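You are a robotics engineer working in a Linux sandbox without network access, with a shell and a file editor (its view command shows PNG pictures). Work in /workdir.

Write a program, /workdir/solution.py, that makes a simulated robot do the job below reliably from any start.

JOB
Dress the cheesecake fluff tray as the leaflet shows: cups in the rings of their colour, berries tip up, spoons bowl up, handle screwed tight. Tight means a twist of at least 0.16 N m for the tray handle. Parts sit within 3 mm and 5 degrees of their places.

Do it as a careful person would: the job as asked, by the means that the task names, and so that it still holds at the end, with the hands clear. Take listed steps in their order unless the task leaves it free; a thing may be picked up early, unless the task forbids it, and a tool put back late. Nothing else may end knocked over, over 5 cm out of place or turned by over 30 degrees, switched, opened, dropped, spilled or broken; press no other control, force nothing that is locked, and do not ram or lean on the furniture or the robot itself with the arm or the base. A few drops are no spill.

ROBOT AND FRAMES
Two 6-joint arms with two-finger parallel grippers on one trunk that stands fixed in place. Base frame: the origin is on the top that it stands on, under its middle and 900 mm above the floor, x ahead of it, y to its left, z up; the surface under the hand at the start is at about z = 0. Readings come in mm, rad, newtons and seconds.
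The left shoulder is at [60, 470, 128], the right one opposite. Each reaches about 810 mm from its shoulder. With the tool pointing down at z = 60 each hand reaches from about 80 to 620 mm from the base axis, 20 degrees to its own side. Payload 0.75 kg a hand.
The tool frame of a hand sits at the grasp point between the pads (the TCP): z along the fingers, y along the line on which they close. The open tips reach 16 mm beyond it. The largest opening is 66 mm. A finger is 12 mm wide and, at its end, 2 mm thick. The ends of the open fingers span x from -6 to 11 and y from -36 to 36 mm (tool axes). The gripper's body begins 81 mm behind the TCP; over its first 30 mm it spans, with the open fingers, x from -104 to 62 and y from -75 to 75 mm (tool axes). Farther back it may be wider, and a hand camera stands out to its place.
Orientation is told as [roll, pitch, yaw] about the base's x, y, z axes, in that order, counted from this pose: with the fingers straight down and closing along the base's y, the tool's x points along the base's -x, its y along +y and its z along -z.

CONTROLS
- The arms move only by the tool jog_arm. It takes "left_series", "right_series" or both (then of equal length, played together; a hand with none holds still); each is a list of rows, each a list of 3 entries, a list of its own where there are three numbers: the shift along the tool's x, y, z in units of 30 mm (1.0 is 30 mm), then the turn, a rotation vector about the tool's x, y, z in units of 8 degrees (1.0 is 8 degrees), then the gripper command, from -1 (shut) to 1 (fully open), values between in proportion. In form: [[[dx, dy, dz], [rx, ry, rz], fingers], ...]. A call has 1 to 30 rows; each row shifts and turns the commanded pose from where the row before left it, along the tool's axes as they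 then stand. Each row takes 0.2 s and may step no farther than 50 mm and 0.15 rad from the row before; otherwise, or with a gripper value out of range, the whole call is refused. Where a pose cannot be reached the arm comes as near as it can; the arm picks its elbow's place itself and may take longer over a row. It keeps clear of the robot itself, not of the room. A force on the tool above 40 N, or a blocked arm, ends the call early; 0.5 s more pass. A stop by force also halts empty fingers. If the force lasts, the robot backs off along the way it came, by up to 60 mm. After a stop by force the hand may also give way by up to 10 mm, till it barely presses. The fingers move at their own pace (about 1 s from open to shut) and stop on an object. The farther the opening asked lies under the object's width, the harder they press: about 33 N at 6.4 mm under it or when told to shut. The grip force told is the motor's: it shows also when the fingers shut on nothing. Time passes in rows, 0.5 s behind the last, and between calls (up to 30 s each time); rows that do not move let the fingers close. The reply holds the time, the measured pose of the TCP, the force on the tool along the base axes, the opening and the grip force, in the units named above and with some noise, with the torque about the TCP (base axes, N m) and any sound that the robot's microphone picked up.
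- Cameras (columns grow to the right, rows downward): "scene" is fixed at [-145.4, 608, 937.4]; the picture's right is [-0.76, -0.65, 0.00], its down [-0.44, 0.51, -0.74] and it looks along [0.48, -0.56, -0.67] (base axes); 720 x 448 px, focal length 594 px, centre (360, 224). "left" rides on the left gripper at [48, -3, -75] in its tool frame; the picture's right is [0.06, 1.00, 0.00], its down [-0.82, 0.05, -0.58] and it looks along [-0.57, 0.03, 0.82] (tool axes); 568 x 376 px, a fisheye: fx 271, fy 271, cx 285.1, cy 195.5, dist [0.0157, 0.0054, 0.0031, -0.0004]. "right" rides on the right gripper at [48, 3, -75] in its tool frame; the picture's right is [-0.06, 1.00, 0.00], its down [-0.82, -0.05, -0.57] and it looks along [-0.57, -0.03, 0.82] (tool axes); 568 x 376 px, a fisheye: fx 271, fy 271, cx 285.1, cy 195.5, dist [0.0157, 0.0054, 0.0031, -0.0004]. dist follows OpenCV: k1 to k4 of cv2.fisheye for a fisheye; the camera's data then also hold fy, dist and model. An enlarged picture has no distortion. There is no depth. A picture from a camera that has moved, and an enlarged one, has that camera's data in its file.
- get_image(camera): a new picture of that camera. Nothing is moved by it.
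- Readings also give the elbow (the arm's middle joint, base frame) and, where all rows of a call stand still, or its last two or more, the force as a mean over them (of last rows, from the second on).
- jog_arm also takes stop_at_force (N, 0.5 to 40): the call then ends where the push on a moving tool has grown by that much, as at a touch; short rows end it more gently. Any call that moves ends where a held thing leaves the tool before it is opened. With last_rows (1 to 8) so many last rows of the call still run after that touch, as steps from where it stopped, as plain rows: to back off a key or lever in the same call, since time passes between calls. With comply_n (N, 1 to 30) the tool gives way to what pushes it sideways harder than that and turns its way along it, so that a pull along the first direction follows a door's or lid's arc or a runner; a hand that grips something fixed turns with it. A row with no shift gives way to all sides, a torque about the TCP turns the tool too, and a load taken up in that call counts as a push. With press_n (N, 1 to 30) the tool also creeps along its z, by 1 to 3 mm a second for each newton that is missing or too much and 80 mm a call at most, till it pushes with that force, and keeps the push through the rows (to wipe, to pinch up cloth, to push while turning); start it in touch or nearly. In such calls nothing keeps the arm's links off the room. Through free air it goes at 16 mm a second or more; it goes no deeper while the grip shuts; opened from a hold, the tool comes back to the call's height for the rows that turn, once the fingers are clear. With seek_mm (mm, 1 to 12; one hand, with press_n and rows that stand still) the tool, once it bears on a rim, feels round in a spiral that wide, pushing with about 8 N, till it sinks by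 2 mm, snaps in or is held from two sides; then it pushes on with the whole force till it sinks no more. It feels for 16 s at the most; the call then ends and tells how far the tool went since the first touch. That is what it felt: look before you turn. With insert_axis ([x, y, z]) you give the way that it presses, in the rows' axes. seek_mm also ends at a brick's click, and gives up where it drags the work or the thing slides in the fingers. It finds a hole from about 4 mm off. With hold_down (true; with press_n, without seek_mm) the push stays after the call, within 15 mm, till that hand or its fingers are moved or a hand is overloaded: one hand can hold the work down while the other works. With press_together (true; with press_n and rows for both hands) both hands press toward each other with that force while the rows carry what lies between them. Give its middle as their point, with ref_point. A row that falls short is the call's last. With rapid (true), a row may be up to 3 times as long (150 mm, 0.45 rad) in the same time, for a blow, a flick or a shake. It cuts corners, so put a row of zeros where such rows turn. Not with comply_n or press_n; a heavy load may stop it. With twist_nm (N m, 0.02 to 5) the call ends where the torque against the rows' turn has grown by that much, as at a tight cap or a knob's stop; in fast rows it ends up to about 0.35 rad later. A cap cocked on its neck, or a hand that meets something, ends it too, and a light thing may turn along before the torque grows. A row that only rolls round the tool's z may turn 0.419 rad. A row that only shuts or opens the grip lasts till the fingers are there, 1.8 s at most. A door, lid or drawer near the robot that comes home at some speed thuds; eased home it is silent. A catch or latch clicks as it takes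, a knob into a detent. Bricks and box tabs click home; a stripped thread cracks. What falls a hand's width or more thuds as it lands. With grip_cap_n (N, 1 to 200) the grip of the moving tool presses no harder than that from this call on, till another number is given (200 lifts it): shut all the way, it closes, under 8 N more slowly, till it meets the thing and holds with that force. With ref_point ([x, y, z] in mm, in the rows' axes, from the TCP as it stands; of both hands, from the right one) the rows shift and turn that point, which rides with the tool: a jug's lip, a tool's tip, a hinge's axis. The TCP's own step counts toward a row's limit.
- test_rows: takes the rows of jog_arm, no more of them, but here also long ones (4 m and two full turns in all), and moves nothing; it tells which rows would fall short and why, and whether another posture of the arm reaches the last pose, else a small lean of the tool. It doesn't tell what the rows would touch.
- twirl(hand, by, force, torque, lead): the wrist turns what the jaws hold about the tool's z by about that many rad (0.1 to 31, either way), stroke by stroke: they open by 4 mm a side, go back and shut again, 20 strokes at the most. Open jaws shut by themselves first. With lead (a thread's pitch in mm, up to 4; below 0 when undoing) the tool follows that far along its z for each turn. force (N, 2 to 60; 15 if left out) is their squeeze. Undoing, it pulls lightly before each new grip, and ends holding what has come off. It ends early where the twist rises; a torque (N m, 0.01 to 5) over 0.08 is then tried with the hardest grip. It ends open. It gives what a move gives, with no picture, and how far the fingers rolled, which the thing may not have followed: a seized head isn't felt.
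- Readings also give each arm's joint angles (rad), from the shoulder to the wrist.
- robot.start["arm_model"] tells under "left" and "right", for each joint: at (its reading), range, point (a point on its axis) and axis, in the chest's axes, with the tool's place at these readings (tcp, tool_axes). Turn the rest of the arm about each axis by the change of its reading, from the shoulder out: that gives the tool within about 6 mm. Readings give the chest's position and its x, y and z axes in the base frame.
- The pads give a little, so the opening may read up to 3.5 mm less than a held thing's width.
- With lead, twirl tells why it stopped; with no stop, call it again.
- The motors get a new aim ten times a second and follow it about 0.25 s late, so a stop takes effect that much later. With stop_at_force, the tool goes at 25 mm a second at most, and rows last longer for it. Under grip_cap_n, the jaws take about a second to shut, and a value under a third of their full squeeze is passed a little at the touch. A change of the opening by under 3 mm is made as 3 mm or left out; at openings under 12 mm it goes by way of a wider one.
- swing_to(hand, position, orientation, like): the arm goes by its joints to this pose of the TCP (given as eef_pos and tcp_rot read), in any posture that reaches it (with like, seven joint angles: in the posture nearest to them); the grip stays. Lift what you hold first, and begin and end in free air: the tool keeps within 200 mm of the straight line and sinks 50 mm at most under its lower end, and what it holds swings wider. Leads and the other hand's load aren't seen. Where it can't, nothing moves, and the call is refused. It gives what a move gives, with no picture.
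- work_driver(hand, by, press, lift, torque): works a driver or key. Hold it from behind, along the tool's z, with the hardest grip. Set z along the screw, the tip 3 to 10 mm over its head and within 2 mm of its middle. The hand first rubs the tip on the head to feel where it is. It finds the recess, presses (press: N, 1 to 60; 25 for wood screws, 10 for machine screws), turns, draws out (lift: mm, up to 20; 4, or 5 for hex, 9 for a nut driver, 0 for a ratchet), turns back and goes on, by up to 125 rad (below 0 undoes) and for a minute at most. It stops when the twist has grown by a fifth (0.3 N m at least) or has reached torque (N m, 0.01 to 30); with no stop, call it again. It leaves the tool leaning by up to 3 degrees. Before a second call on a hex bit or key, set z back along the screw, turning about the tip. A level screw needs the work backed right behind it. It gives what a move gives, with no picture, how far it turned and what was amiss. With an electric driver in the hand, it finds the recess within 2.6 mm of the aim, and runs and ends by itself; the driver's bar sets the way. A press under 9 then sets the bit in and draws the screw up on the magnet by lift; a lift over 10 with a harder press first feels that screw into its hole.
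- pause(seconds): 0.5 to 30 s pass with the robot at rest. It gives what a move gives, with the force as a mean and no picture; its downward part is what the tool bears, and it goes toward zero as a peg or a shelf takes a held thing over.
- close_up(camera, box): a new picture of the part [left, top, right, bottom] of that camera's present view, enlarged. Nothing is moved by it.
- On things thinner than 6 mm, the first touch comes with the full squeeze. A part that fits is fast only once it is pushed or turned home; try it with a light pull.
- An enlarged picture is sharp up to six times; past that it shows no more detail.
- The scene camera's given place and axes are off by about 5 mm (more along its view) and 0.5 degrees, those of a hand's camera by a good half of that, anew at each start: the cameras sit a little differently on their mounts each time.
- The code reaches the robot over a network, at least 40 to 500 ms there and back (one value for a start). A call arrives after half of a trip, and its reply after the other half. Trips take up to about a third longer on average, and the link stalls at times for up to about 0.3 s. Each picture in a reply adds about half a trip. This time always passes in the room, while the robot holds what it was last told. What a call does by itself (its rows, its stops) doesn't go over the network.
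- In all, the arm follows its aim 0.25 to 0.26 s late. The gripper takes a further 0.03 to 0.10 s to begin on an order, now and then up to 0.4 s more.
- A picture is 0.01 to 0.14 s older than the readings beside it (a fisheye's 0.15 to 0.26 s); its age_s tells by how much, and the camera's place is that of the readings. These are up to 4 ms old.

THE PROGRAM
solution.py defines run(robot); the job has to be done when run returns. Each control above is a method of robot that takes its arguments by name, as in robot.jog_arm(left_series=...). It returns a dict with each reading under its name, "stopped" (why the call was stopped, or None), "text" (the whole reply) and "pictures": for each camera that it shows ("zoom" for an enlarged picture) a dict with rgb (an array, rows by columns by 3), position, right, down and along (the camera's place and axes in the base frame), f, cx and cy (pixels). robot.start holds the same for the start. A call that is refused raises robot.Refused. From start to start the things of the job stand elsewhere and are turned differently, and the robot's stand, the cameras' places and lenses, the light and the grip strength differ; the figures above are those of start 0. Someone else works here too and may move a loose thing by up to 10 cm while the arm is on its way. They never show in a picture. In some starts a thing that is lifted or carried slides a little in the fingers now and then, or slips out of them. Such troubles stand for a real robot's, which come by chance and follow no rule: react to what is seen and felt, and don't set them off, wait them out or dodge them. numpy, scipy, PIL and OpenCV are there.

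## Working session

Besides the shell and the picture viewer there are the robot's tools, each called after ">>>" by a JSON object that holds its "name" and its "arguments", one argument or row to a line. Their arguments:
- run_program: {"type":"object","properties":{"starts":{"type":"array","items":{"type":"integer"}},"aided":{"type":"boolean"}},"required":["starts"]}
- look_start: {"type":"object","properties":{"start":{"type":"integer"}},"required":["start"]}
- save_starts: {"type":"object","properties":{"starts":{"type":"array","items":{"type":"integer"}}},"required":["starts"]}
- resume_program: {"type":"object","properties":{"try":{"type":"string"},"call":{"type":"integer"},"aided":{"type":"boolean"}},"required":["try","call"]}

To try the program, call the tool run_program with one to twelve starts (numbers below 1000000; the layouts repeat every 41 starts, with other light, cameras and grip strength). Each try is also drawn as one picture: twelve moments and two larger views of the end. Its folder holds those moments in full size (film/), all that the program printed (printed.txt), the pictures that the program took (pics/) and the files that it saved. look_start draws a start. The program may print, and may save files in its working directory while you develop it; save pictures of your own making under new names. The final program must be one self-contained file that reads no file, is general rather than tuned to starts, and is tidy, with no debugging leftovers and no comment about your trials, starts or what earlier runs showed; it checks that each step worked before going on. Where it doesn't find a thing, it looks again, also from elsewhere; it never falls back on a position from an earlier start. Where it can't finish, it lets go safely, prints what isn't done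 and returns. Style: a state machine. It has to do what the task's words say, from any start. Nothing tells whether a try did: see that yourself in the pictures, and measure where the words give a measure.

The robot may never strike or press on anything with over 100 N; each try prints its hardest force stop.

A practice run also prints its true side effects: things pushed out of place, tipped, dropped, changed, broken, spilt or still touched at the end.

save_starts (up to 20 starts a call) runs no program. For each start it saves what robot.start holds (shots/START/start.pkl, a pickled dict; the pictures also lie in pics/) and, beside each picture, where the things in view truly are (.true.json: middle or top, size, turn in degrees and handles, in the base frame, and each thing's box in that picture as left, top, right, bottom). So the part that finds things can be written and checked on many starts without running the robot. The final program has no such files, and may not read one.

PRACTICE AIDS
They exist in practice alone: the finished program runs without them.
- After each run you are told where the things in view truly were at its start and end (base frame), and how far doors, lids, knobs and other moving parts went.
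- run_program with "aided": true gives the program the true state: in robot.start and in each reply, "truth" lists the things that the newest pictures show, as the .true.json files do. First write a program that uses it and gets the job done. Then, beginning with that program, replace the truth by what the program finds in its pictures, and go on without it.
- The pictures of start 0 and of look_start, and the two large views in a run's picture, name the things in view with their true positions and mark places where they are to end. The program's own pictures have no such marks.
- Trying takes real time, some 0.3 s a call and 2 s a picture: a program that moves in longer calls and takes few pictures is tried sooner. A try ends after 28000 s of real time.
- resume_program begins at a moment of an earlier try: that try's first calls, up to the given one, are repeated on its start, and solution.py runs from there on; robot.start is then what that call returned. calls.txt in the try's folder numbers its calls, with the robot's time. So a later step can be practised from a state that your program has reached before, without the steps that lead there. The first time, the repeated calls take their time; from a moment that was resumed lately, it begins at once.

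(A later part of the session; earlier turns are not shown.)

View /tmp/v.png

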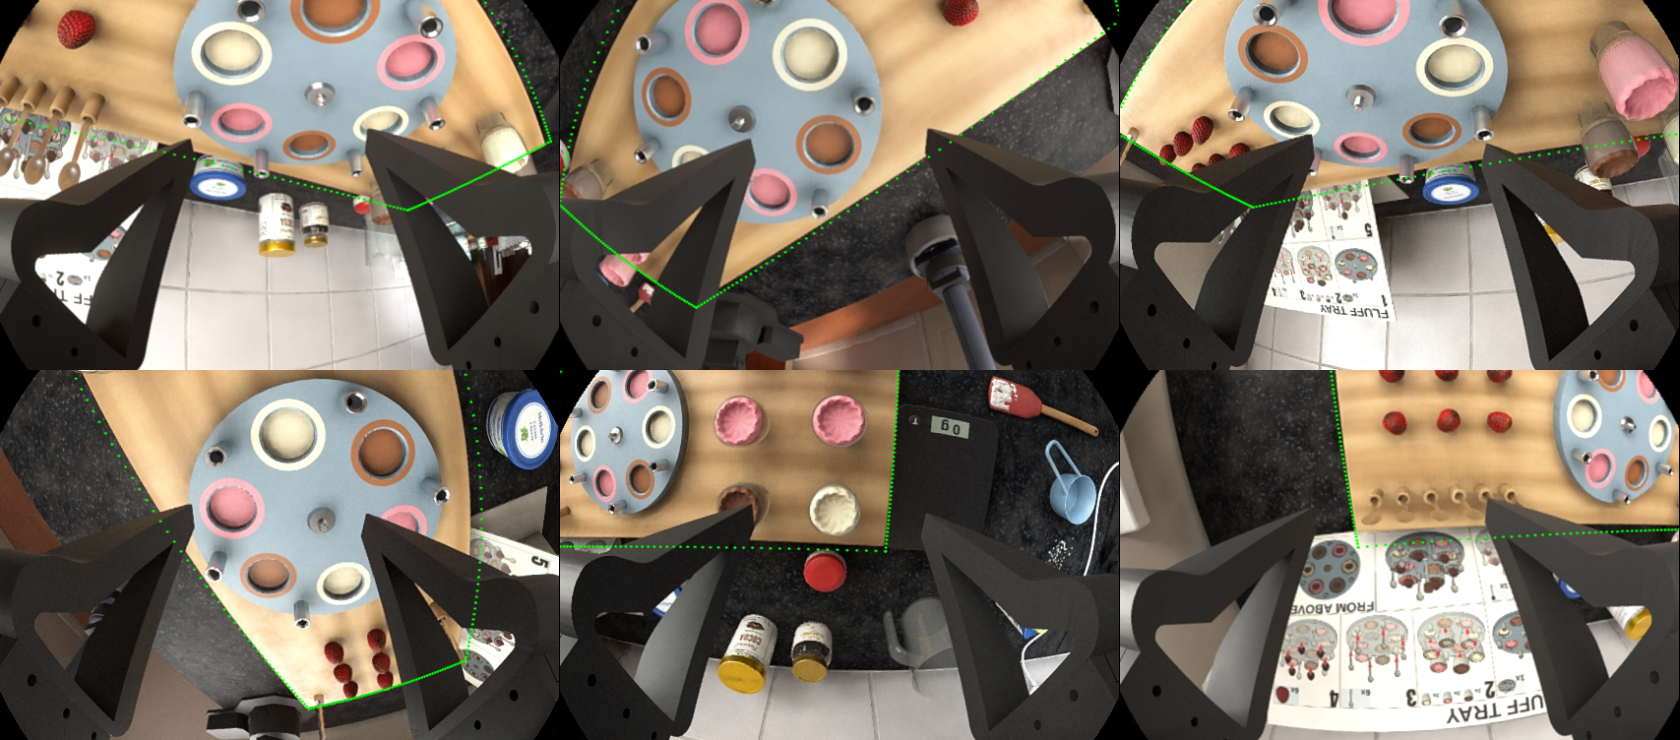

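```bash
cd /workdir && wc -l src/*.py && cat src/10_geometry.py src/20_view.py
```

```text
   125 src/10_geometry.py
   133 src/20_view.py
   317 src/30_arm.py
   109 src/40_tray.py
   303 src/45_shapes.py
   102 src/47_scan.py
   148 src/50_room.py
   340 src/60_parts.py
   731 src/70_job.py
  2308 total
from contextlib import suppress
from copy import copy
from itertools import islice, product

import cv2
import numpy as np
from scipy.ndimage import gaussian_filter1d, maximum_filter
from scipy.optimize import linear_sum_assignment
from scipy.spatial.distance import cdist
from scipy.spatial.transform import Rotation

UP = np.array([0.0, 0.0, 1.0])
HAND_DOWN = np.diag([-1.0, 1.0, -1.0])


class Trouble(Exception):
    """A step did not work and cannot be put right where it stands."""


class TrayMoved(Trouble):
    """The tray is not seen where it is believed to be."""


# ---------------------------------------------------------------- geometry

def rot(vector):
    return cv2.Rodrigues(np.asarray(vector, float))[0]


def rotvec(matrix):
    return Rotation.from_matrix(matrix).as_rotvec()


def frame(position, rotation=None):
    pose = np.eye(4)
    pose[:3, 3] = position
    if rotation is not None:
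        pose[:3, :3] = rotation
    return pose


def invert(pose):
    return frame(-pose[:3, :3].T @ pose[:3, 3], pose[:3, :3].T)


def apply(pose, points):
    return np.asarray(points, float) @ pose[:3, :3].T + pose[:3, 3]


def nudge(pose, twist):
    """The pose shifted by twist[:3] and turned about its own origin by twist[3:]."""
    return frame(pose[:3, 3] + twist[:3], rot(twist[3:]) @ pose[:3, :3])


def shifted(pose, by):
    return frame(pose[:3, 3] + by, pose[:3, :3])


def difference(pose, origin):
    """The twist that nudges origin into pose."""
    return np.r_[pose[:3, 3] - origin[:3, 3], rotvec(pose[:3, :3] @ origin[:3, :3].T)]


def unit(vectors):
    return vectors / (np.linalg.norm(vectors, axis=-1, keepdims=True) + 1e-12)


def heading(angle):
    return np.stack([np.cos(angle), np.sin(angle), np.zeros_like(angle)], -1)


def bearing(vector):
    return np.arctan2(vector[1], vector[0])


def wrap(angle):
    return (angle + np.pi) % (2 * np.pi) - np.pi


def span(a, b):
    """Distance in plan."""
    return float(np.hypot(a[0] - b[0], a[1] - b[1]))


def around(count):
    return heading(np.arange(count) * 2 * np.pi / count)


def lean(pose):
    """The angle between a pose's z axis and the vertical."""
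    return float(np.arccos(np.clip(pose[2, 2], -1, 1)))


def upright(pose):
    """The pose with its lean taken out."""
    return frame(pose[:3, 3], rot(unit(np.cross(pose[:3, 2], UP)) * lean(pose)) @ pose[:3, :3])


def spun(pose, angle):
    """The pose turned about its own z axis."""
    return pose @ frame([0, 0, 0], rot(UP * angle))


def hand_rotation(azimuth, tilt):
    """Fingers leaning by tilt from straight down toward azimuth, closing level."""
    return rot(UP * azimuth) @ rot([0.0, -tilt, 0.0]) @ HAND_DOWN


def facing(tool):
    """The level way in which a hand leans."""
    return unit(np.cross(tool[:3, 1], UP))


def orthonormal(columns):
    u, _, vt = np.linalg.svd(np.array(columns, float).T)
    return u @ vt


def lever(offset):
    """Maps a twist about a point to the same twist about a point offset from it."""
    matrix = np.eye(6)
    matrix[:3, 3:] = np.cross(np.eye(3), offset).T
    return matrix


# ---------------------------------------------------------------- pictures

def camera_frame(picture):
    return frame(picture["position"], orthonormal([picture["right"], picture["down"], picture["along"]]))


class View:
    """A picture together with the pose of the camera that took it."""

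    def __init__(self, picture, pose):
        self.rgb = np.asarray(picture["rgb"], np.float32)
        self.pose = pose
        self.focal = picture["f"]
        self.centre = np.array([picture["cx"], picture["cy"]]) - 0.5
        self.fisheye = np.array(picture["dist"]) if picture.get("model") == "fisheye" else None
        self.size = np.array(self.rgb.shape[1::-1])
        self.fields = {}

    @property
    def eye(self):
        return self.pose[:3, 3]

    def moved(self, by):
        """The same picture, with its camera and hand moved."""
        view = copy(self)
        view.pose, view.hand = by @ self.pose, by @ self.hand
        return view

    def _stretch(self, angle):
        return 1 + np.polyval(np.r_[self.fisheye[::-1], 0.0], angle ** 2)

    def project(self, points):
        local = (np.asarray(points, float) - self.eye) @ self.pose[:3, :3]
        if self.fisheye is None:
            return local[..., :2] / np.maximum(local[..., 2:], 1e-3) * self.focal + self.centre
        radius = np.hypot(local[..., 0], local[..., 1]) + 1e-9
        angle = np.minimum(np.arctan2(radius, local[..., 2]), 1.8)
        return local[..., :2] * (angle * self._stretch(angle) / radius * self.focal)[..., None] + self.centre

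    def ray(self, pixels):
        flat = (np.asarray(pixels, float) - self.centre) / self.focal
        radius = np.linalg.norm(flat, axis=-1, keepdims=True) + 1e-9
        angle = np.arctan(radius)
        if self.fisheye is not None:
            for _ in range(6):
                angle = radius / self._stretch(angle)
        return np.concatenate([flat * np.sin(angle) / radius, np.cos(angle)], -1) @ self.pose[:3, :3].T

    def hit(self, pixels, height):
        ray = self.ray(pixels)
        return self.eye + ray * ((height - self.eye[2]) / np.minimum(ray[..., 2:], -1e-3))

    def contains(self, pixels, margin=4):
        inside = np.all((pixels >= margin) & (pixels <= self.size - 1 - margin), -1)
        if self.fisheye is not None:
            inside &= np.linalg.norm(pixels - self.centre, axis=-1) < 1.06 * self.focal
        return inside

    def colours(self, pixels, image=None):
        image = self.rgb if image is None else image
        grid = np.asarray(pixels, np.float32).reshape(-1, pixels.shape[-2], 2)
        values = cv2.remap(image, grid, None, cv2.INTER_LINEAR, borderMode=cv2.BORDER_REPLICATE)
        return values.reshape(pixels.shape[:-1] + image.shape[2:])

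    def scale(self, point):
        """Pixels per millimetre at a point."""
        return self.focal / np.linalg.norm(point - self.eye)


class Profiles:
    """The colours of a picture along short lines across a model's curves."""

    STEP = 0.5
    PAD = 8

    def __init__(self, view, points, tangents, outward, reach):
        self.points = points
        self.origin = view.project(points)
        along = unit(view.project(points + 0.1 * tangents) - self.origin)
        self.normal = np.stack([along[:, 1], -along[:, 0]], 1)
        side = np.sum((view.project(points + 0.1 * outward) - self.origin) * self.normal, 1)
        self.normal *= np.where(side < 0, -1.0, 1.0)[:, None]
        steps = int(np.ceil(reach / self.STEP)) + self.PAD
        self.offsets = np.arange(-steps, steps + 1) * self.STEP
        line = self.origin[:, None] + self.offsets[:, None] * self.normal[:, None]
        self.rgb = sum(view.colours(line + k * along[:, None]) for k in (-1, 0, 1)) / 3
        self.in_view = view.contains(self.origin, 6)
        self.taper = np.exp(-0.3 * (self.offsets / reach) ** 2)
        self.taper[:self.PAD] = self.taper[-self.PAD:] = 0

    def slope(self, values):
        """How much the values rise outward across an edge."""
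        return gaussian_filter1d(values, 2, axis=1, order=1) * 5

    def best(self, strength):
        """The strongest edge of each line: its pixel, its strength, the colours inside and outside."""
        rows = np.arange(len(strength))
        index = np.clip((strength * self.taper).argmax(1), self.PAD, len(self.offsets) - 1 - self.PAD)
        near = self.rgb[rows[:, None], index[:, None] + np.arange(-5, 6)]
        inside, outside = near[:, 0], near[:, -1]
        step = outside - inside
        share = np.einsum("nkc,nc->nk", near - inside[:, None], step) / (np.sum(step ** 2, 1)[:, None] + 1e-6)
        shift = np.clip(5.5 - np.clip(share, -0.3, 1.3).sum(1), -2.5, 2.5) * self.STEP
        pixels = self.origin + (self.offsets[index] + shift)[:, None] * self.normal
        return pixels, strength[rows, index], inside, outside


def align(view, pose, points, pixels, normals, spread, prior):
    """Moves a rigid model, about the origin of pose, till its points fall on the edges found for them.

    prior holds the expected size of each part of the twist. Gives the new pose, the
    misfit of each point in pixels and the information matrix of the twist.
    """
    local = apply(invert(pose), points)
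    start, stiffness = pose, np.diag(1 / np.asarray(prior, float) ** 2)
    for _ in range(8):
        world = apply(pose, local)
        seen = view.project(world)
        misfit = np.sum((pixels - seen) * normals, 1)
        gradient = np.stack([np.sum((view.project(world + 0.01 * axis) - seen) * normals, 1) / 0.01
                             for axis in np.eye(3)], 1)
        jacobian = np.hstack([gradient, np.cross(world - pose[:3, 3], gradient)])
        weighted = jacobian.T / (spread ** 2 + misfit ** 2)
        information = weighted @ jacobian
        pull = weighted @ misfit - stiffness @ difference(pose, start)
        pose = nudge(pose, np.linalg.solve(information + stiffness, pull))
    return pose, misfit, information


def warmth(rgb):
    return np.log((rgb[..., 0] + 12) / (rgb[..., 2] + 12))
```

```bash
cd /workdir && cat src/30_arm.py
```

```text
# ---------------------------------------------------------------- the arms

PINCH = np.array([3.7, 0.0, 13.0])     # where the fingertips bear on a thing, tool frame
FULL_OPENING = 65.9
WRIST_TO_TCP = 200.0
LEAST_WRIST_BEND = 0.33                # a straighter wrist cannot follow its rows


class Chain:
    """An arm as its motors see it, and the errors by which the real arm differs from that."""

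    # joint zeros, base shift and turn, camera shift and turn, bending under the hand's weight
    EXPECTED = np.r_[0.02, 0.01, 0.015, 0.05, 0.04, 0.04, 15, 15, 8, 0.008, 0.008, 0.1,
                     2.5, 2.5, 2.5, 0.005, 0.005, 0.005, 1e-6, 0.002, 0.003, 0.006, 0.006, 1e-6]

    def __init__(self, start, side):
        model = start["arm_model"][side]
        self.driven = [i for i, axis in enumerate(model["axis"]) if np.any(axis)]
        chest = np.array(start[side + "_eef_pos"]) - model["tcp"]
        self.rest = np.array(model["at"])[self.driven]
        self.limits = np.array(model["range"])[self.driven]
        self.points = np.array(model["point"])[self.driven] + chest
        self.axes = unit(np.array(model["axis"])[self.driven])
        self.tool = frame(model["tcp"] + chest, orthonormal(model["tool_axes"]))
        self.mount = invert(read_pose(start, side)) @ camera_frame(start["pictures"][side])
        self.length = np.linalg.norm(np.diff(self.points[[1, 2, 4]], axis=0), axis=1).sum()
        self.errors = np.zeros(len(self.EXPECTED))

    def nominal(self, angles):
        """Tool pose, Jacobian and joint places for these joint angles."""
        pose, axes, points = np.eye(4), np.empty((6, 3)), np.empty((6, 3))
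        for i in range(6):
            axes[i], points[i] = pose[:3, :3] @ self.axes[i], apply(pose, self.points[i])
            turn = rot(self.axes[i] * (angles[i] - self.rest[i]))
            pose = pose @ frame(self.points[i] - turn @ self.points[i], turn)
        pose = pose @ self.tool
        return pose, np.vstack([np.cross(axes, pose[:3, 3] - points).T, axes.T]), points

    def weight_torques(self, angles):
        pose, jacobian, _ = self.nominal(angles)
        return -0.01 * (lever(-125 * pose[:3, 2]) @ jacobian)[2]

    def real(self, angles):
        """As nominal, for the arm with its errors."""
        bent = angles + self.errors[:6] + self.errors[18:] * self.weight_torques(angles)
        pose, jacobian, points = self.nominal(bent)
        base = nudge(frame(self.points[1]), self.errors[6:12]) @ frame(-self.points[1])
        return base @ pose, np.kron(np.eye(2), base[:3, :3]) @ jacobian, apply(base, points)

    @property
    def shoulder(self):
        return self.points[1] + self.errors[6:9]

    def strain(self, pose):
        """How far the arm has to stretch for a tool pose; 1 is as far as it can."""
        return np.linalg.norm(apply(pose, [0, 0, -WRIST_TO_TCP]) - self.shoulder) / (self.length - 6)

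    def real_mount(self):
        return nudge(self.mount, self.errors[12:18])

    def solve(self, target, angles, model):
        """The joint angles near these at which the model has the target pose, or None."""
        for _ in range(40):
            pose, jacobian, _ = model(angles)
            step = np.linalg.solve(jacobian, difference(target, pose))
            largest = np.abs(step).max()
            angles = angles + step * min(1.0, 0.25 / (largest + 1e-12))
            if largest < 2e-4:
                return angles
        return None

    def calibrate(self, sightings, fingers):
        """Fits the errors to camera poses seen at known joint angles and to the camera's pose on the tool.

        Gives how far each sighting lies from the fit, in its own standard deviations.
        """
        trust = np.ones(len(sightings))
        for _ in range(6):
            normal = np.diag(1 / self.EXPECTED ** 2)
            pull = -normal @ self.errors
            misfits = []
            for (angles, seen, information), share in zip(sightings, trust):
                tool, jacobian, _ = self.real(angles)
                camera = tool @ self.real_mount()
                joints = lever(camera[:3, 3] - tool[:3, 3]) @ jacobian
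                effect = np.hstack([joints, lever(camera[:3, 3] - self.shoulder), np.kron(np.eye(2), tool[:3, :3]),
                                    joints * self.weight_torques(angles)])
                misfit = difference(seen, camera)
                misfits.append(np.sqrt(misfit @ information @ misfit / 6))
                normal = normal + share * effect.T @ information @ effect
                pull = pull + share * effect.T @ information @ misfit
            if fingers is not None:
                normal[12:18, 12:18] += fingers[1]
                pull[12:18] += fingers[1] @ difference(fingers[0], self.real_mount())
            self.errors = self.errors + np.linalg.solve(normal, pull)
            misfits = np.array(misfits)
            trust = 1 / (1 + (misfits / max(3.0, 2 * np.median(misfits))) ** 2)
        return misfits


def read_pose(reply, side):
    rotation = Rotation.from_euler("xyz", reply[side + "_tcp_rot"]).as_matrix() @ HAND_DOWN
    return frame(reply[side + "_eef_pos"], rotation)


class Friction:
    """How far each joint trails its command, learnt from the moves made.

    The state holds, six values each: the offset of the commanded pose, the dead bands, their
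    growth with the load, the sag under the load, and a part that drifts as the joints turn.
    """

    OFFSET = np.r_[4.0, 4.0, 4.0, 0.01, 0.01, 0.01]

    def __init__(self, chain):
        self.chain, self.origin = chain, chain.tool[:3, 3]
        self.state = np.r_[np.zeros(6), 0.0027, 0.005, 0.009, 0.003, 0.004, 0.003, 0, 0.003, 0, 0, 0, 0,
                           0, -0.005, -0.003, 0, 0, 0, np.zeros(6)]
        self.doubt = np.diag(np.r_[self.OFFSET, 0.3 * self.state[6:12], 0, 0.001, 0, 0, 0, 0,
                                   0, 0.003, 0.002, 0.003, 0.003, 0, np.full(6, 0.002)] ** 2)

    def _terms(self, angles, side):
        pose, jacobian, _ = self.chain.nominal(angles)
        load = self.chain.weight_torques(angles)
        return np.hstack([np.linalg.solve(jacobian, lever(pose[:3, 3] - self.origin)), np.diag(side),
                          np.diag(side * np.abs(load)), np.diag(load), np.eye(6)])

    def lag(self, angles, side):
        return self._terms(angles, side) @ self.state

    def side(self, angles, lag):
        """Where in its dead band each joint lies, from -1 to 1."""
        middle = self.lag(angles, np.zeros(6))
        return np.clip((lag - middle) / (self.lag(angles, np.ones(6)) - middle), -1, 1)

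    def forget_offset(self, origin):
        self.origin = origin
        self.state[:6] = self.doubt[:6] = self.doubt[:, :6] = 0
        self.doubt[:6, :6] = np.diag(self.OFFSET ** 2)

    def learn(self, angles, lag, side, travel):
        keep = np.r_[np.ones(24), np.full(6, np.exp(-0.02 - 3 * np.abs(travel).max()))]
        self.state *= keep
        self.doubt = self.doubt * np.outer(keep, keep) + np.diag(1 - keep ** 2) * 0.003 ** 2
        for row, seen, way, far in zip(self._terms(angles, side), lag, side, travel):
            if abs(way) > 0.99 and abs(far) > 0.0015:
                surprise = seen - row @ self.state
                noise = 0.0025 ** 2 + 0.15 * surprise ** 2
                gain = self.doubt @ row / (row @ self.doubt @ row + noise)
                self.state += gain * surprise
                self.doubt -= np.outer(gain, row @ self.doubt)
        self.state[6:18] = np.maximum(self.state[6:18], np.r_[np.full(6, 0.001), np.zeros(6)])


class Arm:
    """Moves one hand to real poses and takes its pictures."""

    def __init__(self, robot, side):
        self.robot, self.side = robot, side
        self.chain = Chain(robot.start, side)
        self.friction = Friction(self.chain)
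        self.lens = View(robot.start["pictures"][side], np.eye(4))
        self.sign = 1 if side == "left" else -1
        self.grip = 1.0
        self.angles = self.chain.rest
        self.read(robot.start)
        self.command = self.angles.copy()

    def read(self, reply):
        self.reply = reply
        rough = np.array(reply[self.side + "_joint angles"])[self.chain.driven]
        self._locate(read_pose(reply, self.side), rough)
        self.opening = reply[self.side + "_width"]

    def _locate(self, pose, rough):
        exact = self.chain.solve(pose, rough, self.chain.nominal)
        self.angles = exact if exact is not None and np.abs(exact - rough).max() < 0.05 else rough

    @property
    def pose(self):
        return self.chain.real(self.angles)[0]

    def _view(self, picture):
        self._locate(camera_frame(picture) @ invert(self.chain.mount), self.angles)
        view = View(picture, None)
        view.angles, view.opening = self.angles, self.opening
        return self.posed(view)

    def posed(self, view):
        """A view of this arm's with the poses of its hand and camera as the arm's model now has them."""
        view.hand = self.chain.real(view.angles)[0]
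        view.pose = view.hand @ self.chain.real_mount()
        return view

    def look(self):
        return self._view(self.robot.get_image(camera=self.side)["pictures"][self.side])

    def look_at(self, points, margin=12):
        """An enlarged picture of what lies round these points."""
        self.lens.pose = self.pose @ self.chain.real_mount()
        pixels = self.lens.project(np.atleast_2d(points))
        half = np.clip(np.ptp(pixels, axis=0).max() / 2 + margin, 45, self.lens.size.min() / 2 - 1)
        middle = np.clip((pixels.min(0) + pixels.max(0)) / 2, half, self.lens.size - half)
        box = [int(v) for v in np.r_[middle - half, middle + half]]
        return self._view(self.robot.close_up(camera=self.side, box=box)["pictures"]["zoom"])

    def trace(self, poses, stride=25.0, angles=None):
        """Joint angles along straight lines through the poses, easing off at the end; None if out of reach."""
        angles = self.angles if angles is None else angles
        here, path = self.chain.real(angles)[0], []
        for goal in poses:
            change = difference(goal, here)
            length = max(np.linalg.norm(change[:3]), 250 * np.linalg.norm(change[3:]), 1e-6)
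            marks = list(np.linspace(0, 1, int(np.ceil(length / stride)) + 1)[1:])
            if goal is poses[-1] and length / len(marks) > 6:
                marks.insert(-1, 1 - 0.3 / len(marks))
            for mark in marks:
                angles = self.chain.solve(nudge(here, change * mark), angles, self.chain.real)
                if angles is None or not self.within_limits(angles):
                    return None
                path.append(angles)
            here = goal
        return path

    def within_limits(self, angles):
        low, high = self.chain.limits.T
        points = self.chain.nominal(angles)[2]
        bend = np.cross(points[2] - points[1], points[4] - points[2]) @ np.cross(UP, points[4] - points[1])
        stretch = np.linalg.norm(points[4] - points[1])
        return (np.all((angles > low + 0.04) & (angles < high - 0.04)) and angles[4] > LEAST_WRIST_BEND
                and bend > 0 and stretch < self.chain.length - 3)

    def reach(self, *poses):
        """Joint angles at each of these poses when the arm comes from its usual posture; None if out of reach."""
        if any(self.chain.strain(pose) > 0.99 for pose in poses):
            return None
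        angles, postures = self.chain.rest.copy(), []
        angles[0] = bearing(apply(poses[0], [0, 0, -WRIST_TO_TCP]) - self.chain.shoulder)
        angles[5] = 0.0
        for pose in poses:
            path = self.trace([pose], 70.0, angles)
            if path is None:
                return None
            angles = path[-1]
            postures.append(angles)
        return postures

    def _rows(self, commands):
        """Rows for jog_arm, and the joint command that each ends at."""
        rows, ends, last = [], [], self.command
        for command in commands:
            here = self.chain.nominal(last)[0]
            change = difference(self.chain.nominal(command)[0], here)
            parts = int(max(np.linalg.norm(change[:3]) / 45, np.linalg.norm(change[3:]) / 0.135)) + 1
            for part in range(1, parts + 1):
                ends.append(last + (command - last) * part / parts)
                there = self.chain.nominal(ends[-1])[0]
                step = invert(here) @ there
                rows.append([(step[:3, 3] / 30).tolist(), (np.degrees(rotvec(step[:3, :3])) / 8).tolist(), self.grip])
                here = there
            last = command
        return rows, ends

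    def _jog(self, rows, **options):
        self.read(self.robot.jog_arm(**{self.side + "_series": rows}, **options))
        if self.reply["stopped"] or "out of reach" in self.reply["text"]:
            self.command = self.angles.copy()
            self.friction.forget_offset(self.pose[:3, 3])
            raise Trouble("the %s arm was %s" % (self.side, self.reply["stopped"] or "short of its aim"))

    def move(self, *poses, stride=25.0, free=True):
        """Moves through the poses with each joint's lag added; free tells that nothing is touched on the way."""
        path = self.trace(poses, stride)
        if path is None:
            raise Trouble("the %s arm cannot reach a pose it needs" % self.side)
        previous = turned = self.angles
        side = self.friction.side(previous, self.command - previous)
        commands = []
        for angles in path:
            step = angles - previous
            turned = np.where(step * side < 0, previous, turned)
            side = np.clip(side + step / 0.0006, -1, 1)
            commands.append(angles + self.friction.lag(angles, side))
            previous = angles
        rows, ends = self._rows(commands + commands[-1:])
        for first in range(0, len(rows), 30):
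            self._jog(rows[first:first + 30])
            self.command = ends[min(first + 30, len(rows)) - 1]
        if free:
            self.friction.learn(self.angles, self.command - self.angles, side, previous - turned)

    def miss(self, target, point=PINCH):
        """How far a point of the tool frame lies from where the target pose would put it."""
        return apply(self.pose, point) - apply(target, point)

    def aimed(self, target, point=PINCH):
        """The pose that puts a point of the tool frame where the target does, and leaves a slight lean as it is."""
        turn = difference(self.pose, target)[3:]
        rotation = rot(turn * min(1.0, 0.012 / (np.linalg.norm(turn) + 1e-9))) @ target[:3, :3]
        return frame(apply(target, point) - rotation @ point, rotation)

    def settle(self, target, point=PINCH, within=(0.7, 0.7, 1.5), tries=6, free=True):
        """Corrects in small steps till the point of the tool frame is where the target pose puts it."""
        for attempt in range(tries):
            if np.linalg.norm(self.miss(target, point) / within) < 1 + 0.12 * attempt:
                break
            self.move(self.aimed(target, point), free=free)

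    def set_opening(self, opening, force=200):
        self.grip = float(np.clip(2 * opening / FULL_OPENING - 1, -1, 1))
        self._jog([[[0, 0, 0], [0, 0, 0], self.grip]] * 3, grip_cap_n=force)

    def twist(self):
        """The torque that resists a clockwise turn of the hand about its fingers."""
        return float(-np.array(self.reply[self.side + "_wrist_torque"]) @ self.pose[:3, 2])
```

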